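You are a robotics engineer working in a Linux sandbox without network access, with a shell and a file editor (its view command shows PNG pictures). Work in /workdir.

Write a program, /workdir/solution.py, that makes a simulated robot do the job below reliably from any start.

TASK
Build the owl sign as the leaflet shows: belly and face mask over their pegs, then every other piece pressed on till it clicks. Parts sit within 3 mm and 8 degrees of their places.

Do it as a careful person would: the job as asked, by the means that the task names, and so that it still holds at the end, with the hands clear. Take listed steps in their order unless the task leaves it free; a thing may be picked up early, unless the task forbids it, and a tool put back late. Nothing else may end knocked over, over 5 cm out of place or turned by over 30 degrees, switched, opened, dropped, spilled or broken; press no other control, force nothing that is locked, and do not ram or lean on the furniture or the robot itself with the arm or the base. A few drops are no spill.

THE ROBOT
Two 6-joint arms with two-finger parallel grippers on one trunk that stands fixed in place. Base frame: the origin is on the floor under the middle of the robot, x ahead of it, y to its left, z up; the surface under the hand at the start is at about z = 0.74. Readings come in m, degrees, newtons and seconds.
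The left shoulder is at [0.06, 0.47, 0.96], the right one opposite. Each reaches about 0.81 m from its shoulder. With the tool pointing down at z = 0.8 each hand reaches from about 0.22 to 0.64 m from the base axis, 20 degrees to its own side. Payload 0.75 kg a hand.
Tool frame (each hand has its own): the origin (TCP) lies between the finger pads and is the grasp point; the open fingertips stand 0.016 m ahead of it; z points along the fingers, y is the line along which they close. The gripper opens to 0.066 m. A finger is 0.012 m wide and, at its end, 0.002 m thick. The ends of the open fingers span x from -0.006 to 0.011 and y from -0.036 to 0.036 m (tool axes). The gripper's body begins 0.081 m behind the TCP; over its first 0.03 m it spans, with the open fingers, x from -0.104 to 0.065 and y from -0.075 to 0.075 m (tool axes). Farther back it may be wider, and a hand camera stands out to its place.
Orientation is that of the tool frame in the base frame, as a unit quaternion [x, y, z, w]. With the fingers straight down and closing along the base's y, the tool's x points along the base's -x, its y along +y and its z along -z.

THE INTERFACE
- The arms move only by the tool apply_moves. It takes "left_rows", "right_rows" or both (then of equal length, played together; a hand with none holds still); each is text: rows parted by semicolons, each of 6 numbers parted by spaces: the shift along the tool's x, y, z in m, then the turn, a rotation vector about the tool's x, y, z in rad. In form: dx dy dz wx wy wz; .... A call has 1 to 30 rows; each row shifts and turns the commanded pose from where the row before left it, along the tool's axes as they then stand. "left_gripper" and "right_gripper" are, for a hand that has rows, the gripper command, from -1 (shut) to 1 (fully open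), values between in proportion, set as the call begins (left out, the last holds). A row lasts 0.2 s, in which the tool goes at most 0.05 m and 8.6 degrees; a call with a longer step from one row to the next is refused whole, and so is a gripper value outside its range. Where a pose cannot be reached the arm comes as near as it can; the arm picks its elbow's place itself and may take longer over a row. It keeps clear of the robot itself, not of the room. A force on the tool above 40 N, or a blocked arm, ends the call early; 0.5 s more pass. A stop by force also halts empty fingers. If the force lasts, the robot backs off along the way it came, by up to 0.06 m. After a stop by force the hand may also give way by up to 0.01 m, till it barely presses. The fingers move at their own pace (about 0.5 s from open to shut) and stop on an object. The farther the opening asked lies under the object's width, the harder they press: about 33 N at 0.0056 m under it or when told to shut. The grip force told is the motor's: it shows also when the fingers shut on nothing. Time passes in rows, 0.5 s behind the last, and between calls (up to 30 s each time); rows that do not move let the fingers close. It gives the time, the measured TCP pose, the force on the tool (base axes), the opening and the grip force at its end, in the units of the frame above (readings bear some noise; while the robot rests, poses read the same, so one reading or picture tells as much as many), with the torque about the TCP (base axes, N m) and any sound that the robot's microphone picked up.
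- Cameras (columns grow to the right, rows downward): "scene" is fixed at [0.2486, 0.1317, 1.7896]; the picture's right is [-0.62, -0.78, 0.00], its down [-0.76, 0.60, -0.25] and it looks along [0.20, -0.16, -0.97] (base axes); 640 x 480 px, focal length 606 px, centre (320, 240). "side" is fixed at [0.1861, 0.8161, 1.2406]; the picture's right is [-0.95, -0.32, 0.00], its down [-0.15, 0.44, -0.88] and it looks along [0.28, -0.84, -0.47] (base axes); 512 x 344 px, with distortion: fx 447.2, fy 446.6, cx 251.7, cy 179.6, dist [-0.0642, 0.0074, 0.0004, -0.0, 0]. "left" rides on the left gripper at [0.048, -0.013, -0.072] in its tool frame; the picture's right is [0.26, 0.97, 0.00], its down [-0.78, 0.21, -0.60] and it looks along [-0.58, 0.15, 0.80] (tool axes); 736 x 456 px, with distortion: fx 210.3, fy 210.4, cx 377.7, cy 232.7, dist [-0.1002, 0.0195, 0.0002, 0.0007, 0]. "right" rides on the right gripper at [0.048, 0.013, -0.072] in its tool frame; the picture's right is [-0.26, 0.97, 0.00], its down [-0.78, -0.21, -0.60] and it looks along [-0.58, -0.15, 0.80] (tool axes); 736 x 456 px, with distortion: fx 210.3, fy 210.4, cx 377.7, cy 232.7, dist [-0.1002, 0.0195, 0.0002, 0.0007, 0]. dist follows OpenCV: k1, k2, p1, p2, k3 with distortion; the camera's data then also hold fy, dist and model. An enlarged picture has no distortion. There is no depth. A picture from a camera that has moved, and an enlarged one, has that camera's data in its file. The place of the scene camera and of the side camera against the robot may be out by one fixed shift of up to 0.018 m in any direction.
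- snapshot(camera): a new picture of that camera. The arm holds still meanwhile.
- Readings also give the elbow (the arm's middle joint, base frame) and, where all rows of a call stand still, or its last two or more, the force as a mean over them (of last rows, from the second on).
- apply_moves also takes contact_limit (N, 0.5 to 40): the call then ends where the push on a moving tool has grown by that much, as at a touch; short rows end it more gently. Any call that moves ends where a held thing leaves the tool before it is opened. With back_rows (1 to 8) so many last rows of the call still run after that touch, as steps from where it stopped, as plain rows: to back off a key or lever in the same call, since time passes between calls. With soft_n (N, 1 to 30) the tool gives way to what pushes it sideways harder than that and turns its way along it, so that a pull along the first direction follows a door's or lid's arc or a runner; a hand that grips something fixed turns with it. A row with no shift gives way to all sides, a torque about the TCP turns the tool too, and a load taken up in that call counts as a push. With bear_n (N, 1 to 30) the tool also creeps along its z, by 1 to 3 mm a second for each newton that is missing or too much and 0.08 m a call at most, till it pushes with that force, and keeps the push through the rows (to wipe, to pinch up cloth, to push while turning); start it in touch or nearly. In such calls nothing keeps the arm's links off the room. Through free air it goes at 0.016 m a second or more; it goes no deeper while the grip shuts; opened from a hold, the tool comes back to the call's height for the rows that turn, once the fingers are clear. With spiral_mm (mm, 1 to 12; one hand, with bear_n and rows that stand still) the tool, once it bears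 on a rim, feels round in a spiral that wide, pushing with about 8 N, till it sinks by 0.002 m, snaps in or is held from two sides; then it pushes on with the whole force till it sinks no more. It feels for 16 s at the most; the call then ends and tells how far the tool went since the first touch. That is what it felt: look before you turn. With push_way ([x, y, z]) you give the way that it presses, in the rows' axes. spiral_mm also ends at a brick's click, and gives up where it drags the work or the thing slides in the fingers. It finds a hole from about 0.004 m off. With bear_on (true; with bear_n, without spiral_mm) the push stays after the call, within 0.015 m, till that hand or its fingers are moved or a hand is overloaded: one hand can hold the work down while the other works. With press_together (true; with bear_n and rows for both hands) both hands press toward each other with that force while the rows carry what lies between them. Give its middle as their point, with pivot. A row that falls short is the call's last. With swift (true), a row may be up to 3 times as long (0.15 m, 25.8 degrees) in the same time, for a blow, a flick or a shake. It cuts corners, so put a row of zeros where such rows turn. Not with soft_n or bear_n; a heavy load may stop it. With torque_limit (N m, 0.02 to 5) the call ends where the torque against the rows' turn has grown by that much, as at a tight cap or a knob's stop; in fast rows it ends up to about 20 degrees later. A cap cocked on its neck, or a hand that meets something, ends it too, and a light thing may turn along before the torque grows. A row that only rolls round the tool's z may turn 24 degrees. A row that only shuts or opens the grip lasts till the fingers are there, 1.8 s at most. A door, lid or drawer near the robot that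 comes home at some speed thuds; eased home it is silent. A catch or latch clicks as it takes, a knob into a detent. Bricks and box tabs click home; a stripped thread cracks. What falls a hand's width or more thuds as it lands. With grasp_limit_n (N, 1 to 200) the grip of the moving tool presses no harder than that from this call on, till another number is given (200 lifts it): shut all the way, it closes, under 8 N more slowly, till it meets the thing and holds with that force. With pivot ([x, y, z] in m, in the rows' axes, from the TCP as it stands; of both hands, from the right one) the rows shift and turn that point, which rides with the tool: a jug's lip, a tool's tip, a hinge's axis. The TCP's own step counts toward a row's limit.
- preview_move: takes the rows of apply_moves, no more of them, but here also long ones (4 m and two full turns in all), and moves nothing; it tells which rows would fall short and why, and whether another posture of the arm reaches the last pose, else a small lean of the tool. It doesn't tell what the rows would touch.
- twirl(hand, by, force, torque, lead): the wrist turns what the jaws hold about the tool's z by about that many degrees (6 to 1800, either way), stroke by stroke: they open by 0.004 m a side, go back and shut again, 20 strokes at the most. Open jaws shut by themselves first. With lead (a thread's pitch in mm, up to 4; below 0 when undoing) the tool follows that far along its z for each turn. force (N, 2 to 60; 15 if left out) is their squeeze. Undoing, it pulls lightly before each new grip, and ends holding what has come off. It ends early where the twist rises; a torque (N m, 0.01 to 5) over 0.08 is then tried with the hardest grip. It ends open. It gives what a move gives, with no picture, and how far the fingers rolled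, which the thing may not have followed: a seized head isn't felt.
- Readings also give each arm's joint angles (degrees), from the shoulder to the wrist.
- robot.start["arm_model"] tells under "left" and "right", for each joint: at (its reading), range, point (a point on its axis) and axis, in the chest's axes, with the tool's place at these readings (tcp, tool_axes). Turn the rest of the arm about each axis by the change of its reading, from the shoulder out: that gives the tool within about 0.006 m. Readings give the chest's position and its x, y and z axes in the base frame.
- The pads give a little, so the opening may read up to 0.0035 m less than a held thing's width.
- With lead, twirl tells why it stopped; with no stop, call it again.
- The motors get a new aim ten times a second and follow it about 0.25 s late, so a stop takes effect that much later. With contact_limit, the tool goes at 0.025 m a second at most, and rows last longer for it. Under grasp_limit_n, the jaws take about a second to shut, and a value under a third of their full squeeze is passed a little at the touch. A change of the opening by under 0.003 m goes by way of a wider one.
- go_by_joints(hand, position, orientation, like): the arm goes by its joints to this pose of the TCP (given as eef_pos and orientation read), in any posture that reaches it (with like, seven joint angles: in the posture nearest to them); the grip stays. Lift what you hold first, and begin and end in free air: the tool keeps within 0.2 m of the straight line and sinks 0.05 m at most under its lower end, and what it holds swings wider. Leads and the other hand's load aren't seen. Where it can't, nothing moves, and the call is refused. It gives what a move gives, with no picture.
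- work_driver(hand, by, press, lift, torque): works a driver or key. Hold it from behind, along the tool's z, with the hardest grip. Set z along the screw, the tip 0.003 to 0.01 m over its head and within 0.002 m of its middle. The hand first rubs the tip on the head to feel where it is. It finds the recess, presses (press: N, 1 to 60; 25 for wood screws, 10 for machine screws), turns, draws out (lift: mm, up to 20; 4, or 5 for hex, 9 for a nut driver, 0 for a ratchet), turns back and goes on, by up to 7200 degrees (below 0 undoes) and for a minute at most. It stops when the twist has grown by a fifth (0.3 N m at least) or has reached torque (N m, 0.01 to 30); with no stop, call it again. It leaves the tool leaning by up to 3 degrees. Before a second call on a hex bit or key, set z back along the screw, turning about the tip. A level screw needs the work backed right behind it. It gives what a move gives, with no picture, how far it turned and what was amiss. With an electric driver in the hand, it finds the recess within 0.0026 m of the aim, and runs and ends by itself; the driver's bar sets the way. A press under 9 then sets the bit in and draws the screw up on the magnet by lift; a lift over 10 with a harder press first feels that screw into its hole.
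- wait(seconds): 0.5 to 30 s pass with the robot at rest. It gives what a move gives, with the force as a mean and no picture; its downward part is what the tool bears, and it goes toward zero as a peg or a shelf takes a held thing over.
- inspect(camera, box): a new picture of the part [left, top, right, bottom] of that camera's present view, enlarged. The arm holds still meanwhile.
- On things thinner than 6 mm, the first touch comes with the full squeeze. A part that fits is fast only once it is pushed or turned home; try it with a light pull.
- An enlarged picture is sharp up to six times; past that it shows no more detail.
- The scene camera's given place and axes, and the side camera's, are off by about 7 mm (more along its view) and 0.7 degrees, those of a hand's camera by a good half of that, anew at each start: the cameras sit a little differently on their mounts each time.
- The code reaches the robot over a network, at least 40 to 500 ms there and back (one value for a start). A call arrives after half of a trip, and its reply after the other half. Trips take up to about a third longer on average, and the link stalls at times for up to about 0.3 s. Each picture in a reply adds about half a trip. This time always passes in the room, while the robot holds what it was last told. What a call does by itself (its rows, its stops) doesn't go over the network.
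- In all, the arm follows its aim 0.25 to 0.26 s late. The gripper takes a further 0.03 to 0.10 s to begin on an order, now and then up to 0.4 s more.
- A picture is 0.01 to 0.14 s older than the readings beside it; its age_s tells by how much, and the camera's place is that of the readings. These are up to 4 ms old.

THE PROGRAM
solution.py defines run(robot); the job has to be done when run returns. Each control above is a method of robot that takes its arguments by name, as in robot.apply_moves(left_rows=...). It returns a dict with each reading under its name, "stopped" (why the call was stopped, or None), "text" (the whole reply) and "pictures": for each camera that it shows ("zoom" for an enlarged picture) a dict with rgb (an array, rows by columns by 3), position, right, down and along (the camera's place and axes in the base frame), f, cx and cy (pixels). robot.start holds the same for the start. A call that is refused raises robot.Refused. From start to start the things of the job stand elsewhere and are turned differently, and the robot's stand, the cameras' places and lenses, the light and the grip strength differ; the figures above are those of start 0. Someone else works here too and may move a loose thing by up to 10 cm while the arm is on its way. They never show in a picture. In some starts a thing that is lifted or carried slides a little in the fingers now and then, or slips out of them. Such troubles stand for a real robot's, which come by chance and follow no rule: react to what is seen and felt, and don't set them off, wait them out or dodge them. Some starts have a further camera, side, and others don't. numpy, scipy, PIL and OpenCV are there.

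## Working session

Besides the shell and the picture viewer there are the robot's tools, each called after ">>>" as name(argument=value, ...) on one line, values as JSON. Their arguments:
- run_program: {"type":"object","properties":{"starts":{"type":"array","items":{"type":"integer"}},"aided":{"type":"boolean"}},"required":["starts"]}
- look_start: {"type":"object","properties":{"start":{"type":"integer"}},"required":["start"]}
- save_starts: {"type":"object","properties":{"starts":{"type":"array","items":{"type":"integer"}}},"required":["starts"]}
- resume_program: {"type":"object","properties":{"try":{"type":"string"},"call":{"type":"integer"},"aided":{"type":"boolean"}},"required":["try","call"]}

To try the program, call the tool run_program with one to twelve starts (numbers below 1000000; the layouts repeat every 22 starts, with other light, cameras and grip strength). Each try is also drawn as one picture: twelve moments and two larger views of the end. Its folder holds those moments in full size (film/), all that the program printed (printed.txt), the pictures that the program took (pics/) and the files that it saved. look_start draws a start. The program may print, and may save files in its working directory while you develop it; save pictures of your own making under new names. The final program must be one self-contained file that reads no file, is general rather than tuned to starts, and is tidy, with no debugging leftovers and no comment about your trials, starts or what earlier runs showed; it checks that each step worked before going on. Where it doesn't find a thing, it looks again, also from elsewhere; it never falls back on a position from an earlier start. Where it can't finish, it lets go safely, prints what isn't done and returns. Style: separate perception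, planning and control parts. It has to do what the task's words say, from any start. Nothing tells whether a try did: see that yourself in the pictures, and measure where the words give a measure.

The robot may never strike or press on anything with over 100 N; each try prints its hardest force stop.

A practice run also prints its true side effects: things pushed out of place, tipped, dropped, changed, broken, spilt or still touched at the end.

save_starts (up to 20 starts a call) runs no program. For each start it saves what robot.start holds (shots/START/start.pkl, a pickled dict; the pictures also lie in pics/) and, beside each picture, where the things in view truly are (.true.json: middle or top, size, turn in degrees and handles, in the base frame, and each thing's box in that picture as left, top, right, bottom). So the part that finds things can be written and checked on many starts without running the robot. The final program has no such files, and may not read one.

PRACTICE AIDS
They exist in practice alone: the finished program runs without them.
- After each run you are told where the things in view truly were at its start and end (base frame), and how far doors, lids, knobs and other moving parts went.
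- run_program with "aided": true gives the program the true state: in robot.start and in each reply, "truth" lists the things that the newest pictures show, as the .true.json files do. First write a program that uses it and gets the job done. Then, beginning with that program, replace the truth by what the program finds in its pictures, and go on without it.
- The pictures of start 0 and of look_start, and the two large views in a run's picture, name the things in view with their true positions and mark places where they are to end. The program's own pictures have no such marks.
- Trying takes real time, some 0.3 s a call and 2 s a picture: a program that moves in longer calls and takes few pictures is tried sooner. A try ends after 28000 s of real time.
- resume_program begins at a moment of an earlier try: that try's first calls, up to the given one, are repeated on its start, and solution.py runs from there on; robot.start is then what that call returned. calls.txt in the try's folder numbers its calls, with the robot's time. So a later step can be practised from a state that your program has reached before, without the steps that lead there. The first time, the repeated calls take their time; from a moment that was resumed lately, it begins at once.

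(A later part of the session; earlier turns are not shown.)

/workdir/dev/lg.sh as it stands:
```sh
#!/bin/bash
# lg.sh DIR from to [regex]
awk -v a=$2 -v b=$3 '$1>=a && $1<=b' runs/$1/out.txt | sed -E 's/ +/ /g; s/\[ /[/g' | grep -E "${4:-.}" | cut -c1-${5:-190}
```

```bash
cd /workdir && cat src/i_task.py
```

```text
# ----------------------------------------------------------------------------
# Control: going places and looking at things
# ----------------------------------------------------------------------------

PLAQUE_TOP = 0.759
COMPASS = np.array([(1, 0, 0), (0, 1, 0), (-1, 0, 0), (0, -1, 0)], float)
SEARCH_SPOTS = [(0.3, 0.12), (0.55, 0.3), (0.32, 0.4), (0.3, -0.12), (0.55, -0.3), (0.32, -0.4)]


class Scout:
    """Takes the arms and their cameras about, and keeps what is known of the table up to date."""

    def __init__(self, robot):
        self.link = Link(robot)
        self.arms = [Arm(self.link, side) for side in ("left", "right")]
        self.scene = Camera(self.link, "scene")
        self.scene_pose = None
        self.world = None

    def park(self, arm):
        if not arm.is_parked:
            goal = make_pose((0.25, np.copysign(0.53, arm.chain.shoulder[1]), 1.02), tool_axes(0.0, 0.0))
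            arm.follow(travel_path(self.world, arm, goal) if self.world else [goal], 0.04, FULL_OPENING)
            arm.is_parked = True

    def travel(self, arm, goal, opening=None):
        for other in self.arms:
            if other is not arm:
                self.park(other)
        arm.follow(travel_path(self.world, arm, goal), 0.02 if arm.load else 0.03, opening)

    def overview(self):
        """The scene camera's view of the table with the arms out of the way; the plaque is found in it."""
        for arm in self.arms:
            self.park(arm)
        corners = np.array([(x, y, PLAQUE_TOP) for x in (0.2, 0.8) for y in (-0.52, 0.52)])
        view = self.scene.mosaic(apply(inverse(self.scene.lens.given_pose), corners), 2.2)
        if self.world:
            view.pose = self.scene_pose
            fit = refine_plaque(view, self.world.plaque, self.world.done, 2 * MM)
            if fit.support < 0.6:
                fit = find_plaque(view, PLAQUE_TOP, self.world.done)
        else:
            fit = find_plaque(view, PLAQUE_TOP, [])
        if fit.support < 0.4:
            raise Setback("the plaque is not to be seen")
        level = flat_pose(*view.on_level(view.project(fit.pose[:3, 3]), PLAQUE_TOP), yaw_of(fit.pose))
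        if self.world:
            self.world.plaque = level if tilt_of(fit.pose) < 0.03 else fit.pose
        else:
            self.scene_pose = view.pose = level @ inverse(fit.pose) @ view.pose
            board = find_board(view, PLAQUE_TOP - THICKNESS)
            self.world = World(level, board, find_leaflet(view, board[2, 3] - BOARD_THICKNESS))
        return view

    def note_pieces(self, kinds, view, on_plaque, trials=LYING):
        z = PLAQUE_TOP + (10 if on_plaque else -3) * MM
        for _, kind, pose in find_pieces(kinds, view, z, lambda spot: self.world.may_hold_piece(spot, on_plaque), trials):
            self.world.note(kind, pose, view.eye)

    def survey(self):
        """Find the plaque and the pieces that are not on it yet. Returns the view."""
        view = self.overview()
        self.world.loose = []
        for on_plaque in (False, True):
            self.note_pieces(self.world.missing(), view, on_plaque)
        self.world.drop_false_leads()
        return view

    def search(self, kind, overview):
        """Look with the hand cameras till a piece of this kind is seen: round patches of its colour, then all over."""
        world, trials = self.world, np.concatenate([LYING, standing_axes(kind)])
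        patches = find_patches(kind, overview, PLAQUE_TOP - 3 * MM, lambda spot: world.may_hold_piece(spot, False))
        looks = [(patch, 0.09 * side + 0.05 * UP, side, 0.05) for patch in patches for side in COMPASS]
        looks += [(with_z(spot, world.table), 0.13 * UP, None, 0.2) for spot in (world.plaque[:2, 3], *SEARCH_SPOTS)]
        for point, offset, side, radius in looks:
            with contextlib.suppress(Setback):
                arm, pose = upright_pose(world, self.arms, point + offset, side)
                self.travel(arm, pose, FULL_OPENING)
                self.note_pieces([kind], arm.look(point + radius * COMPASS), True, trials)
            if world.of_kind(kind):
                return
        raise Setback(f"the {kind.name} is nowhere to be seen")

    def locate(self, kind, place):
        """The loose piece of this kind that is nearest to the place. One on its side has to be seen from close by."""
        view = self.survey()
        self.world.loose = [piece for piece in self.world.loose if piece.kind is not kind or not piece.stands]
        if not self.world.of_kind(kind):
            self.search(kind, view)
        return min(self.world.of_kind(kind), key=lambda piece: norm(piece.middle - (self.world.plaque @ place)[:3, 3]))

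    def see_plaque(self, arm, doubt):
        """The plaque's pose by the hand's camera, which looks farther afield if the plaque has been moved."""
        world = self.world
        for is_lost in (False, True):
            view = arm.look(apply(world.plaque, PLAQUE_LAYERS[0][1] * (2.2 if is_lost else 1.1)))
            view.foreground += [piece.solid() for piece in world.loose + ([arm.held()] if arm.load else [])]
            guess = find_plaque(view, PLAQUE_TOP, world.done).pose if is_lost else world.plaque
            fit = refine_plaque(view, guess, world.done, doubt)
            if fit.support > 0.6 and fit.count > 80:
                return fit.pose
        raise Setback("the plaque is not where it was")

    def calibrate(self, arm):
        """Learn the arm's errors from views of the plaque, which has to lie still meanwhile."""
        arm.calibration.forget()
        plaque, misfit = self.world.plaque, 0.0
        for rank, pose in enumerate(calibration_poses(self.world, arm, 5)):
            self.travel(arm, pose)
            seen = self.see_plaque(arm, (12 if rank == 0 else 7) * MM)
            misfit = arm.calibration.learn(arm.joints, inverse(arm.pose @ arm.mount) @ seen, plaque)
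        self.overview()
        if misfit > 6 or norm(difference(self.world.plaque, plaque)[:2]) > 2 * MM:
            arm.calibration.forget()
            raise Setback("the views of the plaque disagree")

    def see_piece(self, arm, piece):
        """Correct the piece's pose by the hand's camera, which looks farther afield if the piece is not there."""
        kind, solids = piece.kind, self.world.solids(piece)
        view = arm.look(piece.middle + (kind.radius + 0.015) * COMPASS)
        score, pose = refine_piece(kind, view, piece.pose, solids, 5 * MM)
        if score < 0.75:
            view = arm.look(piece.middle + (kind.radius + 0.05) * COMPASS)
            for _, _, guess in find_pieces([kind], view, piece.middle[2],
                                           lambda point: self.world.may_hold_piece(point, True, piece)):
                score, pose = max((score, pose), refine_piece(kind, view, guess, solids, 3 * MM),
                                  key=lambda option: option[0])
        if score < 0.55:
            self.world.false_leads.append(piece)
            raise Setback(f"the {kind.name} is not where it was")
        piece.pose = pose

    def see_load(self, arm):
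        """Correct the pose of the piece in the hand."""
        kind = arm.load.kind
        if arm.opening < 6 * MM:
            raise Setback(f"the {kind.name} is not in the hand")
        around = kind.middle + (kind.ring - kind.middle) * (1 + 0.008 / kind.radius)
        view = arm.look(apply(arm.held().pose, around))
        fit = refine_load(kind, view, arm.held().pose, arm.pose)
        if fit.support < 0.45:
            raise Setback(f"the {kind.name} sits oddly in the hand")
        arm.load.pose = inverse(arm.pose) @ fit.pose


# ----------------------------------------------------------------------------
# The job
# ----------------------------------------------------------------------------

ATTEMPTS = 8
GRIPPED_FORCE, PRESS_FORCE = 16.0, 22.0
AIMING_BIASES = np.array([(0, 0, 0), (0, 0, 0), (1, 1, 0), (-1, -1, 0)]) * MM


class Builder(Scout):
    """Works through the leaflet's steps."""

    def __init__(self, robot):
        super().__init__(robot)
        self.way_back, self.failed_placings = None, 0

    def clicks_due(self, *kinds):
        """How many pieces are snapped on once these have joined those that are done."""
        return sum(kind.clicks for kind in (*kinds, *(kind for kind, _ in self.world.done)))

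    @contextlib.contextmanager
    def trying(self, kind, grasp):
        """Note the grasp as one to avoid, should a setback come of it."""
        try:
            yield
        except Setback:
            self.world.failed_grasps[kind].append(grasp)
            raise

    def shove(self, push):
        """Set the shut fingertips down at the push's first pose, and take them through the others."""
        arm, poses = push.arm, push.poses
        self.world.pushes.append(poses[0])
        self.travel(arm, shifted(poses[0], 0.03 * UP), 0.0)
        arm.approach(shifted(poses[0], 0.012 * UP), 1.5 * MM)
        if arm.lower(poses[0], 5 * MM) > 3.5 * MM:
            raise Setback("the fingers do not get down for a push")
        arm.follow(poses[1:], 2.5 * MM)
        arm.relax()
        arm.rise(0.03)

    def size_up(self, piece, place):
        """Plan a grasp from a close look at the piece, taken from over that grasp if there is one."""
        pick, picks = Planner(self.world, self.arms, piece, place).pick(), []
        for _ in range(3):
            arm, pose = pick.arm, pick.pose
            if arm is None:
                arm, pose = upright_pose(self.world, self.arms, within_reach(self.arms, piece.middle))
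            with self.trying(piece.kind, inverse(piece.pose) @ pose):
                self.travel(arm, shifted(pose, LOOK_HEIGHT * UP), FULL_OPENING)
                self.see_piece(arm, piece)
            pick = Planner(self.world, self.arms, piece, place).pick(Pick(0, arm, pose))
            if pick.arm is None or (pick.arm is arm and arm.miss(pick.pose) < 0.02):
                return pick
            picks.append(pick)
        return min(picks, key=lambda option: option.cost)

    def prepare(self, piece, place):
        """Push the piece over or along till it can be grasped. Returns the piece as it then lies, and the grasp."""
        for _ in range(4):
            pick = Pick() if piece.stands else self.size_up(piece, place)
            planner = Planner(self.world, self.arms, piece, place)
            push = planner.topple() if piece.stands else planner.nudge() if pick.cost > NUDGE_COST else Push()
            if pick.cost < push.cost + NUDGE_COST:
                return piece, pick
            if push.arm is None:
                break
            self.shove(push)
            piece = self.locate(piece.kind, place)
        raise Setback(f"no grasp of the {piece.kind.name} is within reach")

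    def take(self, piece, pick):
        """Grasp and lift the piece. Fingers that lean steeply get little hold, so they go as deep as they can."""
        arm, closing = pick.arm, pick.pose[:3, 1]
        back = unit(UP - closing[2] * closing)
        deeper = np.clip(angle_between(pick.pose[:3, 2], -piece.pose[:3, 2]) - 0.66, 0, 0.25) * 12 * MM
        with self.trying(piece.kind, inverse(piece.pose) @ pick.pose):
            if arm.miss(pick.pose) > 0.02:
                self.travel(arm, shifted(pick.pose, LOOK_HEIGHT * UP), FULL_OPENING)
            arm.approach(shifted(pick.pose, 10 * MM * back), 1.5 * MM, opening_for(pick.width))
            for height, step, slack in ((5 * MM, 7 * MM, 3 * MM), (-deeper, 4 * MM, 3.5 * MM + deeper)):
                if arm.lower(shifted(pick.pose, height * back), step) > slack:
                    raise Setback(f"the fingers do not get down beside the {piece.kind.name}")
            arm.close()
            self.world.loose.remove(piece)
            arm.load, self.way_back = Piece(piece.kind, inverse(arm.pose) @ piece.pose), arm.pose
            arm.rise(30 * MM)
            self.see_load(arm)

    def lay_down(self, arm, pose):
        """Bring the tool to this pose, where the load lies on something, and let go."""
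        self.travel(arm, shifted(pose, 0.02 * UP))
        arm.follow([shifted(pose, 7 * MM * UP)], 5 * MM)
        arm.lower(pose, 4 * MM)
        return self.let_go(arm, 2 * FINGER_ROOM)

    def let_go(self, arm, room):
        """Open before easing off, so that the hand cannot lift the piece again."""
        piece = arm.held()
        self.world.loose.append(piece)
        arm.load = None
        arm.open(arm.opening + room)
        arm.relax()
        arm.rise(LOOK_HEIGHT)
        return piece

    def placing(self, arm, place):
        """The planner for the held piece, and what each of its equal places costs with the grip as it is."""
        planner = Planner(self.world, self.arms, arm.held(), place)
        return planner, planner.placing_cost(arm, inverse(arm.load.pose)[None], arm.opening)[:, 0]

    def fetch(self, piece, place):
        """Get the piece into a hand in such a way that it can be put in its place. Returns that arm."""
        for rounds in range(1, 6):
            piece, pick = self.prepare(piece, place)
            self.take(piece, pick)
            arm, grasp = pick.arm, inverse(pick.arm.load.pose)
            planner, costs = self.placing(arm, place)
            if costs.min() < (1 + rounds) * REGRASP_COST:
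                return arm
            onward, rest = planner.best_rest(arm, grasp)
            if costs.min() < onward + rounds * REGRASP_COST:
                return arm
            if rounds > 1:
                self.world.failed_grasps[piece.kind].append(inverse(piece.pose) @ pick.pose)
            piece = self.lay_down(arm, rest if np.isfinite(onward) else self.way_back)
        raise Setback(f"no way of holding the {piece.kind.name} reaches its place")

    def hover(self, arm, place):
        """Hold the load just over its pegs. Returns the tool's pose at which it would be seated."""
        pegs = PEG_LENGTH + THICKNESS * (arm.load.kind is MASK)
        for _ in range(4):
            planner, costs = self.placing(arm, place)
            if not np.isfinite(costs.min()):
                raise Setback(f"the {arm.load.kind.name} cannot be put on as it is held")
            seat = lambda: self.world.plaque @ planner.places[np.argmin(costs)] @ inverse(arm.load.pose)
            self.travel(arm, shifted(seat(), (pegs + 0.025) * UP))
            self.see_load(arm)
            self.world.plaque = self.see_plaque(arm, 4 * MM)
            if arm.miss(seat()) < 0.015:
                arm.approach(shifted(seat(), (pegs + MM) * UP), MM)
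                return seat()
        raise Setback("the hand does not get over the pegs")

    def put_on(self, arm, place):
        """Lower the load over its pegs, press it if it is to click, and let go. Returns the piece.

        A piece with one socket may have tipped past its peg, so it is kept in the hand till it clicks, unless the
        fingers keep it from going down or all else has failed.
        """
        kind, due = arm.load.kind, self.clicks_due(arm.load.kind)
        has_clicked = lambda: kind.clicks and self.link.clicks >= due
        for bias in AIMING_BIASES:
            seat = shifted(self.hover(arm, place), bias)
            if arm.lower(shifted(seat, release_height(kind) * UP), 2.5 * MM) < 2.5 * MM:
                fingers_land = self.world.relief().clearance(apply(seat, finger_points(arm.opening))) < 0
                if kind.clicks:
                    arm.press(GRIPPED_FORCE, due, arm.height_over(seat) + 4 * MM)
                if has_clicked() or len(kind.sockets) > 1 or fingers_land or self.failed_placings > 1:
                    return self.let_go(arm, 5 * MM)
            arm.relax()
            arm.rise(0.02)
            if has_clicked():
                arm.lower(seat, 4 * MM)
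                return self.let_go(arm, 5 * MM)
        self.failed_placings += 1
        self.world.failed_grasps[kind].append(inverse(arm.load.pose))
        raise Setback(f"the {kind.name} does not go over its pegs")

    def offset(self, arm, piece, place):
        self.world.plaque = self.see_plaque(arm, 4 * MM)
        self.see_piece(arm, piece)
        return self.world.offset(piece, place)

    def press_on(self, piece, socket, force, due):
        """Press on a piece near one of its sockets with the shut fingertips. Returns the arm."""
        point = apply(piece.pose, (0.6 * socket + 0.4 * piece.kind.middle) * (1, 1, 0))
        arm, pose = upright_pose(self.world, self.arms, point)
        self.travel(arm, shifted(pose, 0.025 * UP), 0.0)
        arm.approach(shifted(pose, 5 * MM * UP), 1.5 * MM)
        arm.press(force, due, 0.025)
        arm.relax()
        arm.rise(LOOK_HEIGHT)
        arm.open(FULL_OPENING)
        return arm

    def seat(self, piece, place, arm=None):
        """Whether the piece is all the way on. If it is only partly down its pegs, the fingertips press on it."""
        kind, due = piece.kind, self.clicks_due(piece.kind)
        has_clicked = lambda: kind.clicks and self.link.clicks >= due
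        if arm is None:
            arm, pose = upright_pose(self.world, self.arms, piece.middle)
            self.travel(arm, shifted(pose, LOOK_HEIGHT * UP), FULL_OPENING)
        for socket in kind.sockets:
            if has_clicked():
                return True
            aside, height = self.offset(arm, piece, place)
            if aside > 4 * MM or (height < 2 * MM and not kind.clicks):
                return aside <= 4 * MM
            arm = self.press_on(piece, socket, *((PRESS_FORCE, due) if kind.clicks else (8.0, np.inf)))
        if has_clicked():
            return True
        aside, height = self.offset(arm, piece, place)
        return aside < 2.5 * MM and height < (1.5 if kind.clicks else 2) * MM

    def mount(self, kind, place):
        """One attempt at one of the leaflet's steps."""
        piece = self.locate(kind, place)
        if self.world.offset(piece, place)[0] > 8 * MM or not self.seat(piece, place):
            arm = self.fetch(piece, place)
            piece = self.put_on(arm, place)
            if not self.seat(piece, place, arm):
                raise Setback(f"the {kind.name} is not seated")
        self.world.loose.remove(piece)

    def secure(self):
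        """If fewer pieces are snapped on than should be, press on them again, the latest first."""
        due = self.clicks_due()
        if self.link.clicks < due:
            self.overview()
        for kind, place in reversed(self.world.done):
            for socket in kind.sockets:
                if kind.clicks and self.link.clicks < due:
                    self.press_on(Piece(kind, self.world.plaque @ place), socket, PRESS_FORCE, due)
        self.link.clicks = due

    def recover(self):
        """Put back what a hand still holds, and get the hands off the table."""
        for arm in self.arms:
            if arm.is_parked:
                continue
            with contextlib.suppress(Setback):
                arm.relax()
                if arm.load and arm.opening > 6 * MM:
                    arm.rise(0.02)
                    self.lay_down(arm, self.way_back)
            with contextlib.suppress(Setback):
                if arm.load and arm.opening > 6 * MM:
                    arm.lower(shifted(arm.pose, -0.08 * UP), 4 * MM)
                    self.let_go(arm, 2 * FINGER_ROOM)
                arm.load = None
                arm.open(arm.opening + 5 * MM)
                arm.rise(0.03)

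    def persist(self, action, *arguments):
        """Try something till it works. Returns whether it did."""
        for _ in range(ATTEMPTS):
            try:
                action(*arguments)
                return True
            except Setback as setback:
                print(f"Setback: {setback}.")
                self.recover()
        return False

    def build(self):
        """Returns the steps that are not done."""
        if not (self.persist(self.overview) and all(self.persist(self.calibrate, arm) for arm in self.arms)):
            return STEPS
        for number, step in enumerate(STEPS):
            self.failed_placings = 0
            if not self.persist(self.mount, *step):
                return STEPS[number:]
            self.world.done.append(step)
            if not self.persist(self.secure):
                return STEPS[number:]
        return []


def run(robot):
    builder = Builder(robot)
    left_over = builder.build()
    for arm in builder.arms:
        builder.persist(builder.park, arm)
    print("Not done: " + ", ".join(kind.name for kind, _ in left_over) + "." if left_over else "The owl sign is built.")
```

```bash
cd /workdir && cat src/g_planner.py
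```

```text
# ----------------------------------------------------------------------------
# Planning: grasps, places to put a piece down, pressing poses and paths
# ----------------------------------------------------------------------------

def skewed(grips, skews):
    """The grips, and the same turned to either side; closing fingers turn the piece back into line."""
    return grips + [(point, angle + side * skew, cost + 1 + (skew / 15) ** 2)
                    for point, angle, cost in grips for skew in skews for side in (-1, 1)]


# For each kind: where the fingertips may go in mm, the direction of closing in degrees, and a cost.
GRIPS = {
    BELLY: [((0, 0), angle, (angle / 14) ** 2) for angle in range(-24, 25, 8)],
    MASK: [((29 * side, 0), 90 + side * angle, ((angle - 20) / 20) ** 2)
           for side in (-1, 1) for angle in range(4, 41, 6)],
    RIGHT_WING: skewed([((-0.5, y), 0, cost) for y, cost in ((1, 6), (5, 0.5), (8, 0))], (12, 24)),
    LEFT_WING: skewed([((0.5, y), 0, cost) for y, cost in ((1, 6), (5, 0.5), (8, 0))], (12, 24)),
    BEAK: [((-0.9 * side, 3.2), -25.6 * side, 0) for side in (-1, 1)] + [((0, 7.2), 0, 0.4), ((0, 0), 90, 1.0)],
    EYE: [((0, 0), angle, 0) for angle in range(0, 180, 15)],
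    MOON: [((5.8, -2), 161.1 + angle, (angle / 14) ** 2) for angle in range(-24, 25, 12)]
    + [((0, 0), 71.1 + angle, 0.3 + (angle / 18) ** 2) for angle in range(-24, 25, 8)],
    BRANCH: skewed([((x, 0), 90, (x / 55) ** 2) for x in (-62, -45, -30, -15, 0, 15, 30, 40)], (12, 24, 36, 48)),
}
LEANS, GRASP_LEANS = np.radians(np.arange(-40, 51, 5)), np.radians(np.arange(-45, 61, 5))
FINGER_ROOM = 5 * MM
TRAVEL_ROOM = 20 * MM
LOOK_HEIGHT = 45 * MM
REGRASP_COST, NUDGE_COST = 3.0, 18.0


def tool_at(tip, axes):
    """The tool's pose with the middle of its fingertips at this point."""
    return make_pose(tip - axes @ TIP, axes)


class Grasps:
    """All ways to hold a kind of piece: the tool's pose in the piece's frame, the width to span and a cost."""

    def __init__(self, kind):
        depths = (8 * MM, 6.5 * MM) if kind is BELLY else (8 * MM,)
        grasps = [self.grasp(kind, *grip, heading, lean, depth)
                  for grip, heading, lean, depth in itertools.product(GRIPS[kind], (0, np.pi), GRASP_LEANS, depths)]
        usable = [grasp for grasp in grasps if grasp[1] < FULL_OPENING - 8 * MM]
        self.poses, self.widths, self.costs = map(np.array, zip(*usable))

    @staticmethod
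    def grasp(kind, point, angle, cost, heading, lean, depth):
        """Leaning fingers grip near their tips' low corner, and their low edges cross the piece's rim behind it."""
        frame, axes = flat_pose(*np.multiply(point, MM), 0, np.radians(angle - 90)), tool_axes(heading, lean)
        downhill = np.copysign(1, lean) * axes[:, 0]
        tip = -downhill * min(abs(lean), 0.6) * 5 * MM
        tip[2] = TIP_HALF_WIDTH * abs(downhill[2]) - depth
        ring = apply(inverse(frame), kind.felt_ring)
        along = (ring[:, 0] - tip[0]) * np.sign(downhill[0])
        gripped = ring[np.abs(along) < TIP_HALF_WIDTH, 1]
        passed = ring[(along > -TIP_HALF_WIDTH) & (along < TIP_HALF_WIDTH + 0.8 * depth * np.tan(abs(lean) + 0.3)), 1]
        tip[1] = (passed.max() + passed.min()) / 2
        cost += 0.5 * (lean / 0.5) ** 2 + (np.ptp(passed) - np.ptp(gripped)) / (3 * MM) + (8 * MM - depth) / (3 * MM)
        return frame @ tool_at(tip, axes), np.ptp(passed), cost


GRASPS = {kind: Grasps(kind) for kind in KINDS}


def opening_for(width):
    return np.minimum(width + 2 * FINGER_ROOM, FULL_OPENING)


def release_height(kind):
    """How far over its seat a piece may be let go."""
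    return {BELLY: 4 * MM, MASK: 5 * MM}.get(kind, 2 * MM)


class Pick:
    """A planned grasp: which arm, the tool's pose, the width it closes on, and the cost of the whole step."""

    def __init__(self, cost=np.inf, arm=None, pose=None, width=0.0):
        self.cost, self.arm, self.pose, self.width = cost, arm, pose, width


class Push:
    """A planned push: which arm, the tool's poses, and the cost."""

    def __init__(self, cost=np.inf, arm=None, poses=()):
        self.cost, self.arm, self.poses = cost, arm, poses


class Planner:
    """Chooses how to bring one piece to its place, given the table as it is."""

    def __init__(self, world, arms, piece, place):
        self.world, self.arms, self.piece, self.kind = world, arms, piece, piece.kind
        yaws = np.arange(24) * np.pi / 12 if self.kind is EYE else [0.0]
        self.places = np.array([place @ flat_pose(0, 0, 0, yaw) for yaw in yaws])
        self.relief = world.relief(without=piece)
        self.near, self.far = self.relief.widened(2 * MM), self.relief.widened(8 * MM)
        self.grasps = GRASPS[self.kind]

    def hand_cost(self, arm, poses):
        """The cost of the arm's posture and of the room left under the hand."""
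        cost = arm.strain(poses)
        usable = np.isfinite(cost)
        hand = apply_each(poses[usable], HAND_POINTS)
        room = np.minimum(self.far.clearance(hand), self.world.leaflet_gap(hand) - 5 * MM)
        cost[usable] = (np.maximum(cost[usable], arm.strain(shifted(poses[usable], LOOK_HEIGHT * UP)))
                        + np.where(room > 2 * MM, (np.maximum(0.02 - room, 0) / 0.01) ** 2, np.inf))
        return cost

    @staticmethod
    def sight_cost(arm, poses, normal):
        slant = angle_between(poses[..., :3, :3] @ (arm.mount[:3, 3] - TIP), normal)
        return (np.maximum(slant - 0.6, 0) / 0.5) ** 2 + 30 * np.maximum(slant - 1.2, 0)

    def placing_cost(self, arm, grasps, widths):
        """The cost of putting the piece on, for each of its equal places and each grasp."""
        poses = shifted((self.world.plaque @ self.places)[:, None] @ grasps, release_height(self.kind) * UP)
        cost = self.hand_cost(arm, poses) + 1.5 * max(1, 0.03 / self.kind.radius) * self.sight_cost(arm, poses, UP)
        usable = np.isfinite(cost)
        fingers = apply_each(poses[usable], finger_points(np.broadcast_to(widths, cost.shape)[usable] + 3 * MM))
        dip, close = (np.maximum(-relief.clearance(fingers), 0) / MM for relief in (self.relief, self.near))
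        cost[usable] += np.where(dip < 3, dip + 0.15 * close, np.inf)
        return cost

    def height_error(self, lying):
        """How much higher the arm sees things near the piece than they are known to be."""
        return np.clip(self.relief.gap_under(self.kind, lying), -2 * MM, 5 * MM)

    def picking(self, arm, lying):
        """For each grasp, the tool's best pose at the piece when it lies like this, and its cost.

        To keep the fingers off what is beside the piece, one may be higher than the other, or nearer to it.
        """
        grasps, normal = self.grasps, lying[:3, 2]
        fingers, least = finger_points(opening_for(grasps.widths)), 1.5 * MM + self.height_error(lying)
        best_cost, best_poses = np.full(len(grasps.costs), np.inf), lying @ grasps.poses
        for step in (0, -4 * MM, 4 * MM):
            poses = lying @ grasps.poses
            rolls = np.cross(poses[:, :3, 1], normal) * np.arcsin(step / grasps.widths)[:, None]
            poses = shifted(turned_about(poses, rolls, apply_each(poses, TIP[None])[:, 0]), abs(step) / 2 * normal)
            for aside in (0, -2.5 * MM, 2.5 * MM):
                moved = shifted(poses, aside * poses[:, :3, 1])
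                rise = np.maximum(least - self.near.clearance(apply_each(moved, fingers)), 0)
                moved, lost = shifted(moved, rise[:, None] * UP), (rise + abs(step)) / MM
                cost = np.where(lost < 5.5, lost ** 2 / 6, np.inf) + grasps.costs + abs(aside) / (2 * MM)
                hopeful = cost < best_cost
                cost[hopeful] += (self.hand_cost(arm, moved[hopeful])
                                  + 0.3 * self.sight_cost(arm, moved[hopeful], normal))
                better = cost < best_cost
                best_cost[better], best_poses[better] = cost[better], moved[better]
        for failed in self.world.failed_grasps[self.kind]:
            best_cost += 3 * np.exp(-(angle_between(grasps.poses[:, :3, 1], failed[:3, 1]) / 0.2) ** 2
                                    - (angle_between(grasps.poses[:, :3, 2], failed[:3, 2]) / 0.3) ** 2)
        return best_poses, best_cost

    def crowded(self):
        """The relief with the piece itself in it."""
        return self.world.relief().widened(3 * MM)

    def onward_costs(self):
        return {arm: self.placing_cost(arm, self.grasps.poses, self.grasps.widths).min(0) for arm in self.arms}

    def rests(self):
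        """Free, flat places for the piece to lie, and the cost of going on from each."""
        grid = np.stack(np.meshgrid(np.arange(0.27, 0.64, 0.03), np.arange(-0.42, 0.43, 0.04)), -1).reshape(-1, 2)
        spots = with_z(grid, self.relief.at(grid) + THICKNESS)
        spots = spots[spots[:, 2] < self.world.board[2, 3] + THICKNESS + MM]
        turns = np.array([flat_pose(0, 0, 0, yaw) @ make_pose(-self.kind.middle) for yaw in np.arange(12) * np.pi / 6])
        poses = np.concatenate([shifted(turns, spot) for spot in spots])
        ring = self.kind.ring[::3]
        around = np.vstack([ring + margin * unit(with_z(slope(self.kind.shape, ring[:, :2] / MM), 0.0))
                            for margin in (-8 * MM, 0, 8 * MM, 16 * MM, 24 * MM)])
        heights = self.relief.at(apply_each(poses, around)) - poses[:, None, 2, 3] + THICKNESS
        poses = poses[(heights.max(1) < MM) & (heights[:, :3 * len(ring)].min(1) > -MM)]
        cost = np.full(len(poses), 5 * REGRASP_COST)
        for arm, onward in self.onward_costs.items():
            total = onward + self.grasps.costs
            for index in np.argsort(total)[:8]:
                cost = np.minimum(cost, total[index] + self.hand_cost(arm, poses @ self.grasps.poses[index]))
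        return poses, cost + 2 * (norm(poses[:, :2, 3] - self.piece.pose[:2, 3])
                                  + norm(poses[:, :2, 3] - self.world.plaque[:2, 3]))

    def best_rest(self, arm, grasp):
        """The cost from the best place to lay the piece down when it is held like this, and the tool's pose there.

        A piece that is held at too steep a lean for lying flat is set down on its far end.
        """
        lean = np.arcsin(-grasp[2, 0])
        grasp = turned_about(grasp, (lean - np.clip(lean, LEANS[1], LEANS[-2])) * grasp[:3, 1], apply(grasp, TIP))
        poses, onward = self.rests
        cost = onward + self.hand_cost(arm, poses @ grasp)
        return (cost.min(), poses[np.argmin(cost)] @ grasp) if len(cost) else (np.inf, None)

    def pick(self, favourite=None):
        """The best grasp, for bringing the piece straight to its place or by way of a rest."""
        options, best = [], Pick()
        for arm in self.arms:
            poses, cost = self.picking(arm, self.piece.pose)
            if favourite is not None:
                turning = angle_between(poses[:, :3, 0], favourite.pose[:3, 0])
                cost += np.minimum(2 * turning, 1.5) if arm is favourite.arm else 3
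            options.append((arm, poses, cost))
            total = cost + self.onward_costs[arm]
            index = np.argmin(total)
            if total[index] < best.cost:
                best = Pick(total[index], arm, poses[index], self.grasps.widths[index])
        for arm, poses, cost in options:
            for index in np.argsort(cost)[:10]:
                if cost[index] + REGRASP_COST < best.cost:
                    total = cost[index] + REGRASP_COST + self.best_rest(arm, self.grasps.poses[index])[0]
                    if total < best.cost:
                        best = Pick(total, arm, poses[index], self.grasps.widths[index])
        return best

    def pushes(self, track, outward, depths):
        """For each point of a track that begins on the piece's rim, the best push with the shut fingers up to there.

        The fingers start just clear of the piece, and reach down its wall by one of these depths.
        """
        tools = tools_at(track[0], LEANS)
        tools, depths = np.tile(tools, (len(depths), 1, 1)), np.repeat(depths, len(tools))
        fingers = apply_each(tools, FINGER_POINTS) - track[0]
        drops = fingers[..., 2].min(1) + depths
        gaps = np.max(np.where(fingers[..., 2] < drops[:, None] + 3 * MM, -fingers @ outward, 0), 1)
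        paths = np.array([shifted(tools, point - track[0] + np.outer(gaps, outward) - np.outer(drops, UP))
                          for point in (track[0] + 5 * MM * outward, *track[1:])])
        fingers = apply_each(paths, FINGER_POINTS)
        is_clear = ((self.near.clearance(fingers) > self.height_error(self.piece.pose) + MM)
                    & (self.world.leaflet_gap(fingers) > 5 * MM) & (self.crowded.clearance(fingers[0]) > 0))
        cost = np.where(is_clear, (gaps / 0.012) ** 2 + (depths.max() - depths) / MM, np.inf)
        cost = np.maximum.accumulate([cost + self.hand_cost(arm, paths) for arm in self.arms], 1)
        for count in range(2, len(track)):
            arm, index = np.unravel_index(np.argmin(cost[:, count]), cost[:, count].shape)
            if np.isfinite(cost[arm, count, index]):
                yield Push(0.3 * cost[arm, count, index], self.arms[arm], paths[:count + 1, index])

    def slides(self):
        """For points round the piece's rim: the point, the way out from it, how sharply the rim bends there, and the
        poses through which a push there takes the piece."""
        kind, start = self.kind, levelled(self.piece.pose)
        spread = np.mean(norm(kind.model.inner_points[0] - kind.middle))
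        normals = unit(with_z(slope(kind.shape, kind.ring[:, :2] / MM), 0.0))
        bends = np.max([angle_between(normals, np.roll(normals, step, 0)) for step in range(-3, 4)], 0)
        for index in range(0, len(normals), 1 + len(normals) // 30):
            point, inward, lever = kind.ring[index], -normals[index], kind.ring[index] - kind.middle
            spin = np.cross(lever, inward) / spread ** 2
            step = nudged(make_pose(kind.middle), np.r_[inward, spin] * 0.01 / norm(inward + np.cross(spin, lever)))
            steps = [np.linalg.matrix_power(step @ make_pose(-kind.middle), count) for count in range(7)]
            yield point, -start[:3, :3] @ inward, bends[index], start @ np.array(steps)

    def lying_cost(self, pose):
        """The cost of grasping the piece once it has dropped from this level pose onto what is under it.

        Where there is no grasp, it is the lower the nearer the piece is, and the better it is turned for one.
        """
        ground = self.relief.at(apply(pose, self.kind.ring)).max()
        pose = shifted(pose, (ground + THICKNESS - pose[2, 3]) * UP)
        tips_over = self.relief.at(apply(pose, (self.kind.ring + self.kind.middle) / 2)).min() < ground - MM
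        reach = min((pose[:3, 3] - arm.chain.shoulder for arm in self.arms), key=norm)
        crossness = np.min(np.abs((pose @ self.grasps.poses)[:, :3, 1] @ unit(reach)) + 0.1 * self.grasps.costs)
        return 8 * tips_over + min(100 * norm(reach) + 30 * crossness,
                                   *(self.picking(arm, pose)[1].min() for arm in self.arms))

    def nudge(self):
        """The best push for leaving the piece where it is easier to grasp."""
        best = Push()
        for point, outward, bend, lyings in self.slides():
            track, rings = apply_each(lyings, point[None])[:, 0], apply_each(lyings, self.kind.ring)
            ground = self.relief.at(rings).max(1)
            gaps = self.world.leaflet_gap(rings)
            is_free = np.cumprod((ground < ground[0] + MM) & (gaps > min(8 * MM, gaps[0] - MM))) > 0
            track += apply(self.piece.pose, point) - track[0]
            for push in self.pushes(track[:max(is_free.sum(), 1)], outward, (7 * MM, 4 * MM)):
                push.cost += 0.2 * len(push.poses) + (bend / 0.45) ** 4 + self.lying_cost(lyings[len(push.poses) - 1])
                push.cost += 100 * sum(norm((push.poses[0] - tried)[:3, 3]) < 0.012 for tried in self.world.pushes)
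                best = min(best, push, key=lambda option: option.cost)
        return best

    def topple(self):
        """The push that lays a piece that stands on its side on its back."""
        ring, outward = apply(self.piece.pose, self.kind.ring), unit(self.piece.pose[:3, 2] * (1, 1, 0))
        top, height = with_z(self.piece.middle[:2], ring[:, 2].max()), np.ptp(ring[:, 2])
        track = top - np.outer(np.linspace(0, 1.4 * height, 6), outward)
        return [Push(), *self.pushes(track, outward, [0.35 * height])][-1]


def tools_at(point, leans):
    """Poses with the fingertips at the point, for all headings and these leans."""
    headings, leans = np.meshgrid(np.arange(24) * np.pi / 12, leans)
    return tool_at(point, tool_axes(headings.ravel(), leans.ravel()))


def calibration_poses(world, arm, count):
    """Poses that view the plaque with the wrist in very different postures."""
    poses = tools_at(world.plaque[:3, 3], np.radians(np.arange(-30, 31, 10)))
    poses = shifted(poses, -0.095 * poses[:, :3, 2])
    poses = np.concatenate([shifted(poses, step * unit(arm.chain.shoulder - poses[0, :3, 3]) * (1, 1, 0))
                            for step in (0, 0.04, 0.08)])
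    eyes = (poses @ arm.mount)[:, :3, 3] - world.plaque[:3, 3]
    cost = arm.strain(poses) + 3 * angle_between(eyes, UP) ** 2 + 20 * np.maximum(0.12 - eyes[:, 2], 0)
    cost += np.repeat([0, 0.4, 1.0], len(poses) // 3)
    cost[world.leaflet_gap(apply_each(poses, HAND_POINTS)) < 0.04] = np.inf
    wrists = arm.calibration.joints(poses)[:, 3:] * (1.5, 2.5, 1)
    chosen = [np.argmin(cost)]
    while len(chosen) < count:
        novelty = norm(wrists[:, None] - wrists[chosen]).min(1)
        chosen.append(np.argmin(cost - 3 * novelty))
    return poses[sorted(chosen, key=lambda index: abs(wrists[index, 2] - wrists[chosen[0], 2]))]


def within_reach(arms, point):
    """The point, or if it is far out, one on the way to it from the nearer shoulder."""
    way = min(((point - arm.chain.shoulder) * (1, 1, 0) for arm in arms), key=norm)
    return point - unit(way) * max(norm(way) - 0.69, 0)


def upright_pose(world, arms, point, camera_side=None):
    """The arm and pose that have the fingertips at this point, as upright as can be."""
    relief = world.relief().widened(8 * MM)
    poses = tools_at(point, LEANS)
    hand = apply_each(poses, HAND_POINTS)
    room = np.minimum(relief.clearance(hand), world.leaflet_gap(hand) - 0.01)
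    cost = np.where(room > 5 * MM, (angle_between(poses[:, :3, 2], -UP) / 0.35) ** 2, 1000)
    if camera_side is not None:
        cost += (angle_between(poses[:, :3, 0], camera_side) / 0.3) ** 2
    costs = [cost + np.maximum(arm.strain(poses), arm.strain(shifted(poses, LOOK_HEIGHT * UP))) + arm.is_parked
             for arm in arms]
    if np.min(costs) >= 1000:
        raise Setback("no arm reaches there")
    arm, index = np.unravel_index(np.argmin(costs), np.shape(costs))
    return arms[arm], poses[index]


def travel_path(world, arm, goal):
    """Poses from the tool's to the goal that pass over everything, keeping a held piece as level as can be."""
    start, end, load = arm.joints, arm.calibration.joints(goal), arm.load
    count = 3 + int(np.abs(end - start).max() / np.radians(5))
    shares = np.linspace(0, 1, count)[:, None]
    sweep = arm.calibration.tool(start + shares * (end - start))
    points = np.vstack([finger_points(arm.opening), HAND_POINTS])
    righting = np.zeros((count, 3))
    if load is not None:
        points = np.vstack([points, apply(load.pose, load.kind.ring[::3] - THICKNESS * UP)])
        normals = (sweep @ load.pose)[:, :3, 2]
        righting = np.cross(normals, unit(normals[0] + shares * (normals[-1] - normals[0])))
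    relief = world.relief().widened(0.018)
    inward, arch = unit((arm.chain.shoulder - sweep[:, :3, 3]) * (1, 1, 0)), np.sqrt(4 * shares * (1 - shares))
    options = []
    for levelling, pull, rise in itertools.product((1, 0.5, 0) if load else (0,), (0, 0.03, 0.07, 0.12), (0, 0.06)):
        poses = shifted(turned_about(sweep, levelling * righting, sweep[:, :3, 3]), arch * (pull * inward + rise * UP))
        lift = maximum_filter1d(np.maximum(TRAVEL_ROOM - relief.clearance(apply_each(poses, points)), 0), 3)
        poses = shifted(poses, lift[:, None] * UP)
        gap = world.leaflet_gap(apply_each(poses, points))
        jump = np.abs(np.diff(arm.calibration.joints(poses), axis=0)).max()
        cost = (np.minimum(arm.strain(poses), 30).mean() + 10 * (pull + rise) + 300 * np.maximum(0.03 - gap, 0).mean()
                + 10 * (1 - levelling) * norm(righting).max() + 100 * (jump > 0.6))
        options.append((cost, poses))
    return [*min(options, key=lambda option: option[0])[1], goal]
```

```bash
cd /workdir && dev/lg.sh 035_start9 50 90 '.' 200; ls runs/035_start9 | head -60;  cat runs/035_start9/printed.txt | tail -20
```

```text
 50 98.7 close l moved [1.7 -1.1 1.6 -0.5 -0.6 -0.4] F [-2.9 2. 2.6] w 33.4
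 51 100.9 mv l rise<take<go p [652.3 72.6 787.7] err [-1.4 -0.8 -4.4 -0.2 0.3 -0.3] F [6.4 -4.4 -2. ] w 33.4
 52 100.9 load left wing sup 0.98 n 125 e 0.20 moved [-0.6 -1.1 -0.2 -0.3 0. -1.7] tilt 11.2 tip [-0.3 8.5 -3.8] 0.1s
 52 100.9 rest 3.40677698028006
 53 104.1 mv l travel<lay_down<go p [655.9 72.3 789.5] err [2.2 -1.1 7.5 -0.1 -0.6 0. ] F [-5.2 3.6 0.8] w 33.4
 54 106.1 mv l lay_down<go<persist p [653.2 73.2 768.9] err [-0.6 -0.2 -0.1 -0.3 0.1 0.2] F [-5.2 3.8 1.9] w 33.4
 55 107.4 cr l lower<lay_down err [-1.1 0. 1.6 -0.1 0.2 0.1] F [-4.7 3.1 1.3] w 33.4
 56 108.5 cr l lower<lay_down err [0.9 -0.1 0.5 0.4 -0.4 -0.2] F [-5.4 3.4 0.3] w 33.4
 56 108.5 lower lay_down left 0.5
 57 110.3 open l moved [0.3 0.4 0.2 0.1 -0.1 0. ] F [2. -0.3 -0.1] w 43.5
 58 111.4 relax l moved [-0.3 -0. -0.2 0. 0.3 -0.1] F [-3.8 2.4 0.6]
 59 114.0 mv l rise<let_go<lay_down p [655.8 75. 802.1] err [1.1 1.4 -5.5 0.3 -0.2 0.4] F [5.9 -3.9 -2.2] w 43.5
 60 120.8 mv l park<overview<survey p [249.1 530.3 1025.5] err [-0.9 0.3 5.5 -0.7 -1.7 -0.4] F [2. 0.5 0.5] w 65.8
 66 120.8 plaque overview<survey<locate sup 0.94 n 855 e 0.17 moved [-0. 0. 0. 0. 0. 0.] 0.3s
 66 120.8 survey plaque [440.3 -93.2 759. ] 61.6 belly [469.9 113.8 759.4] t1; right wing [464.4 -404.3 757.5] t12; left wing [657.1 71.2 755.9] t12; moon [415.5 208.9 759.8] t4; beak [620.8 -224.5 75
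 66 120.8 pick left wing cost 16.3 left q [-34. 68. 44. -2. 25. -7.] tip [0.6 6.7 -3.9] lean 44 w 33.9 0.5s
 68 141.1 mv l travel<size_up<prepare p [649.9 75.4 791.3] err [-4.8 2.2 -18. 0.7 1.4 0. ] F [-2.5 1.6 0.5] w 65.8
 69 141.1 piece left wing see_piece<size_up<prepare merit -0.02 moved [-11.9 9.7 17.5 -14.1 1.9 -9.3] at [645.5 81.2 773.3] tilt 18.2 1.1s
 70 141.1 find see_piece<size_up<prepare left wing 0.48 [666.6 39. 762.2] t31 n[0.4 0.3 0.9]
 70 141.1 piece left wing see_piece<size_up<prepare merit 0.55 moved [5.8 -1.9 -3.5 -4.5 5.7 6.9] at [672.2 36.8 758.9] tilt 37.9 0.9s
 70 141.1 pick left wing cost inf 0.2s
 70 141.1 nudge left wing 85.8 left [632.9 27.2 769. ] [645.4 48.8 769. ] lean 50
 71 157.2 mv l travel<shove<prepare p [628.8 38.9 810.5] err [1. 2.8 -1.1 0.1 0.4 0.2] F [-1.6 1.7 0.7] w 0.2
 72 158.7 mv l approach<shove<prepare p [628.8 37. 801.8] err [1. 0.9 1.2 -0.2 0. 0.1] F [-3.5 1.9 1. ] w 0.2
 73 159.9 cr l approach<shove err [0.7 -0.2 1.8 0.2 -0.1 -0. ] F [-4.8 3.1 1.2] w 0.2
 74 161.2 cr l lower<shove err [0.4 -0.1 9.2 0.2 -0.1 0. ] F [-4.6 2.5 1.8] w 0.2
 75 162.5 cr l lower<shove err [-0. 0.1 4.7 0.2 0.2 0.2] F [-4.3 2.3 2. ] w 0.2
 76 163.7 cr l lower<shove err [-0.7 -0.6 0.7 -0. 0.3 0.1] F [-2.5 0.9 2.1] w 0.2
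 76 163.7 lower shove left 0.7
 77 167.2 mv l shove<prepare<go p [637.7 56.7 778.1] err [-2.5 -1.1 -3.5 0.2 0.5 -0.1] F [-4.4 1.7 0.7] w 0.2
 78 168.2 relax l moved [0. 0.4 -0. 0. 0.3 0.1] F [-1.3 -0.2 -0.2]
 79 170.5 mv l rise<shove<prepare p [636.9 58.2 806.6] err [-0.9 1.1 -1.5 -0.1 -0.5 -0. ] F [4.3 -1.5 -2.1] w 0.2
 80 176.2 mv l park<overview<survey p [251.7 531.6 1022.4] err [1.7 1.6 2.4 -1.1 -1.6 -0.1] F [2.2 0.2 1.2] w 66.0
 86 176.2 plaque overview<survey<locate sup 0.94 n 855 e 0.17 moved [0. -0. -0. 0. -0. 0.] 0.3s
 86 176.2 survey plaque [440.3 -93.2 759. ] 61.6 belly [469.9 113.8 759.4] t1; left wing [688. 17. 753.6] t18; right wing [464.4 -404.3 757.5] t12; moon [415.5 208.9 759.8] t4; beak [620.8 -224.5 759.
 86 176.2 pick left wing cost inf 0.3s
 88 196.4 mv l travel<size_up<prepare p [603.9 75.4 794.3] err [-7.4 0.8 -15.7 0.5 1.5 0.1] F [-4.5 2.5 0.7] w 66.0
 89 196.4 piece left wing see_piece<size_up<prepare merit 1.02 moved [0.3 2.2 -5.2 -8.6 15.9 1. ] at [688.6 19.4 748.6] tilt 1.3 0.2s
 89 196.4 pick left wing cost inf 0.3s
 89 196.4 nudge left wing inf
 89 196.4 === SETBACK no grasp of the left wing is within reach
 90 202.9 relax l moved [0.4 -0. -0.3 -0. 0. -0.1] F [0.3 0.4 -0.7]
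calls.txt
dump.pkl
film
film.png
o0012_plaque.jpg
o0014_plaque.jpg
o0016_plaque.jpg
o0019_plaque.jpg
o0021_plaque.jpg
o0029_scene.jpg
o0035_scene.jpg
o0038_piece.jpg
o0052_load.jpg
o0066_scene.jpg
o0069_piece.jpg
o0070_find.jpg
o0070_piece.jpg
o0086_scene.jpg
o0089_piece.jpg
o0100_scene.jpg
o0103_piece.jpg
o0114_scene.jpg
out.txt
pics
printed.txt
solution.py
Setback: no grasp of the left wing is within reach.
Setback: no grasp of the left wing is within reach.
The owl sign is built.
```

```bash
cd /workdir && cat dev/mont.py; ls runs/035_start9/pics | head -50; dev/lg.sh 035_start911 30 120 'pick|nudge|close|load|SETB|piece|shove|survey|find' 220
```

```text
import cv2,sys,numpy as np
def mont(files,out,cols=3,size=None):
    ims=[cv2.imread(f) if isinstance(f,str) else f for f in files]
    if size is None: size=(max(i.shape[1] for i in ims),max(i.shape[0] for i in ims))
    res=[]
    for i in ims:
        s=min(size[0]/i.shape[1],size[1]/i.shape[0])
        if s!=1: i=cv2.resize(i,None,fx=s,fy=s,interpolation=cv2.INTER_AREA if s<1 else cv2.INTER_CUBIC)
        c=np.zeros((size[1],size[0],3),np.uint8); c[:i.shape[0],:i.shape[1]]=i[:size[1],:size[0]]; res.append(c)
    while len(res)%cols: res.append(np.zeros_like(res[0]))
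    cv2.imwrite(out,np.vstack([np.hstack(res[k:k+cols]) for k in range(0,len(res),cols)]))
if __name__=='__main__':
    a=sys.argv
    size=None
    if 'x' in a[3] and a[3].replace('x','').isdigit(): size=tuple(map(int,a.pop(3).split('x')))
    mont(a[3:],a[1],int(a[2]),size)
000_left.json
000_left.png
000_right.json
000_right.png
000_scene.json
000_scene.png
000_side.json
000_side.png
004_zoom.json
004_zoom.png
005_zoom.json
005_zoom.png
006_zoom.json
006_zoom.png
007_zoom.json
007_zoom.png
008_zoom.json
008_zoom.png
009_zoom.json
009_zoom.png
015_zoom.json
015_zoom.png
018_zoom.json
018_zoom.png
021_zoom.json
021_zoom.png
025_zoom.json
025_zoom.png
028_zoom.json
028_zoom.png
032_zoom.json
032_zoom.png
033_zoom.json
033_zoom.png
034_zoom.json
034_zoom.png
035_zoom.json
035_zoom.png
036_zoom.json
036_zoom.png
037_zoom.json
037_zoom.png
038_zoom.json
038_zoom.png
039_zoom.json
039_zoom.png
040_zoom.json
040_zoom.png
042_zoom.json
042_zoom.png
 35 65.8 plaque overview<survey<locate sup 0.94 n 855 e 0.20 moved [-0. 0. 0. 0. 0. 0.] 0.2s
 35 65.8 survey plaque [445.9 -113.3 759. ] 61.9 belly [474.2 93.9 759.3] t1; right wing [471.9 -424.2 757.5] t12; left wing [661.5 52.1 755.9] t11; moon [419.2 188.5 759.9] t5; beak [627.2 -243.5 759.5] t3; eye [385.9 -
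 35 65.8 pick left wing cost 16.7 left q [-35. 68. 43. 1. 25. -11.] tip [0.6 6.7 -3.9] lean 45 w 33.9 0.4s
 38 89.5 piece left wing see_piece<size_up<prepare merit 1.24 moved [-2. 2.5 -1.6 0.4 -0.3 0.1] at [659.8 54.9 754.3] tilt 11.0 0.2s
 38 89.5 pick left wing cost 16.4 left q [-35. 67. 45. 3. 24. -12.] tip [0.6 6.7 -3.9] lean 45 w 33.9 0.6s
 47 105.0 close l moved [0.5 -0.8 0.4 -0.1 -0.4 -0.3] F [-1.3 1.5 1.4] w 32.6
 49 107.4 load left wing sup 0.96 n 24 e 0.30 moved [0.2 -0.8 -0.4 0.4 0.5 0.3] tilt 12.0 tip [0.6 7.6 -6.4] 0.1s
 59 131.8 mv l park<overview<survey p [245.3 529.7 1018.3] err [-4.7 -0.3 -1.7 -0.7 -2.1 -0.1] F [1.8 0.8 1.3] w 65.6
 65 131.8 plaque overview<survey<locate sup 0.94 n 856 e 0.20 moved [-0. 0. 0. 0. 0. 0.] 0.3s
 65 131.8 survey plaque [445.9 -113.3 759. ] 61.9 belly [474.2 93.9 759.3] t1; right wing [471.9 -424.2 757.5] t12; left wing [662.3 52.5 755.7] t11; moon [419.2 188.5 759.9] t5; beak [627.2 -243.5 759.5] t3; eye [385.9 
 65 131.8 pick left wing cost 16.8 left q [-35. 68. 43. 3. 25. -12.] tip [0.6 6.7 -3.9] lean 45 w 33.9 0.5s
 68 153.7 piece left wing see_piece<size_up<prepare merit -0.02 moved [-13.9 6.6 13. 38.4 -10.3 -5.1] at [648.6 59.4 768.7] tilt 39.1 0.9s
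 69 153.7 find see_piece<size_up<prepare left wing 1.08 [702.6 4.8 747.5] t0 n[-0. -0. 1.]
 69 153.7 piece left wing see_piece<size_up<prepare merit 0.89 moved [0.3 -0.3 0.6 0.3 1.6 -0.1] at [703.2 4.8 748.1] tilt 1.4 0.4s
 69 153.7 pick left wing cost inf 0.3s
 69 153.7 nudge left wing inf
 69 153.7 === SETBACK no grasp of the left wing is within reach
 74 175.4 mv l park<overview<survey p [247. 531.2 1022.4] err [-3. 1.2 2.4 -0.8 -1.5 0.1] F [1.4 1.1 -0.5] w 65.6
 80 175.4 plaque overview<survey<locate sup 0.94 n 854 e 0.20 moved [-0. 0. 0. 0. 0. 0.] 0.3s
 80 175.4 survey plaque [445.9 -113.3 759. ] 61.9 belly [474.2 93.9 759.3] t1; right wing [471.9 -424.2 757.5] t12; left wing [703.8 2.5 750.3] t1; moon [419.2 188.5 759.9] t5; beak [627.2 -243.5 759.5] t3; eye [385.9 -2
 80 175.4 pick left wing cost inf 0.3s
 83 197.6 piece left wing see_piece<size_up<prepare merit 1.24 moved [-2.2 1.9 -2.6 0.1 -0.5 -0.3] at [702. 4.7 747.7] tilt 0.3 0.5s
 83 197.6 pick left wing cost inf 0.3s
 83 197.6 nudge left wing inf
 83 197.6 === SETBACK no grasp of the left wing is within reach
 88 219.1 mv l park<overview<survey p [247.1 530.1 1020.6] err [-2.9 0.1 0.6 -0.7 -1.9 -0. ] F [1.9 0.5 1.4] w 65.6
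 94 219.1 plaque overview<survey<run sup 0.94 n 854 e 0.20 moved [-0. 0. 0. 0. 0. -0.] 0.2s
 94 219.1 survey plaque [445.9 -113.3 759. ] 61.9 belly [474.2 93.9 759.3] t1; right wing [471.9 -424.3 757.5] t12; left wing [703.8 2.5 750.3] t1; moon [419.2 188.5 759.9] t5; beak [627.2 -243.5 759.5] t3; eye [385.9 -2
```

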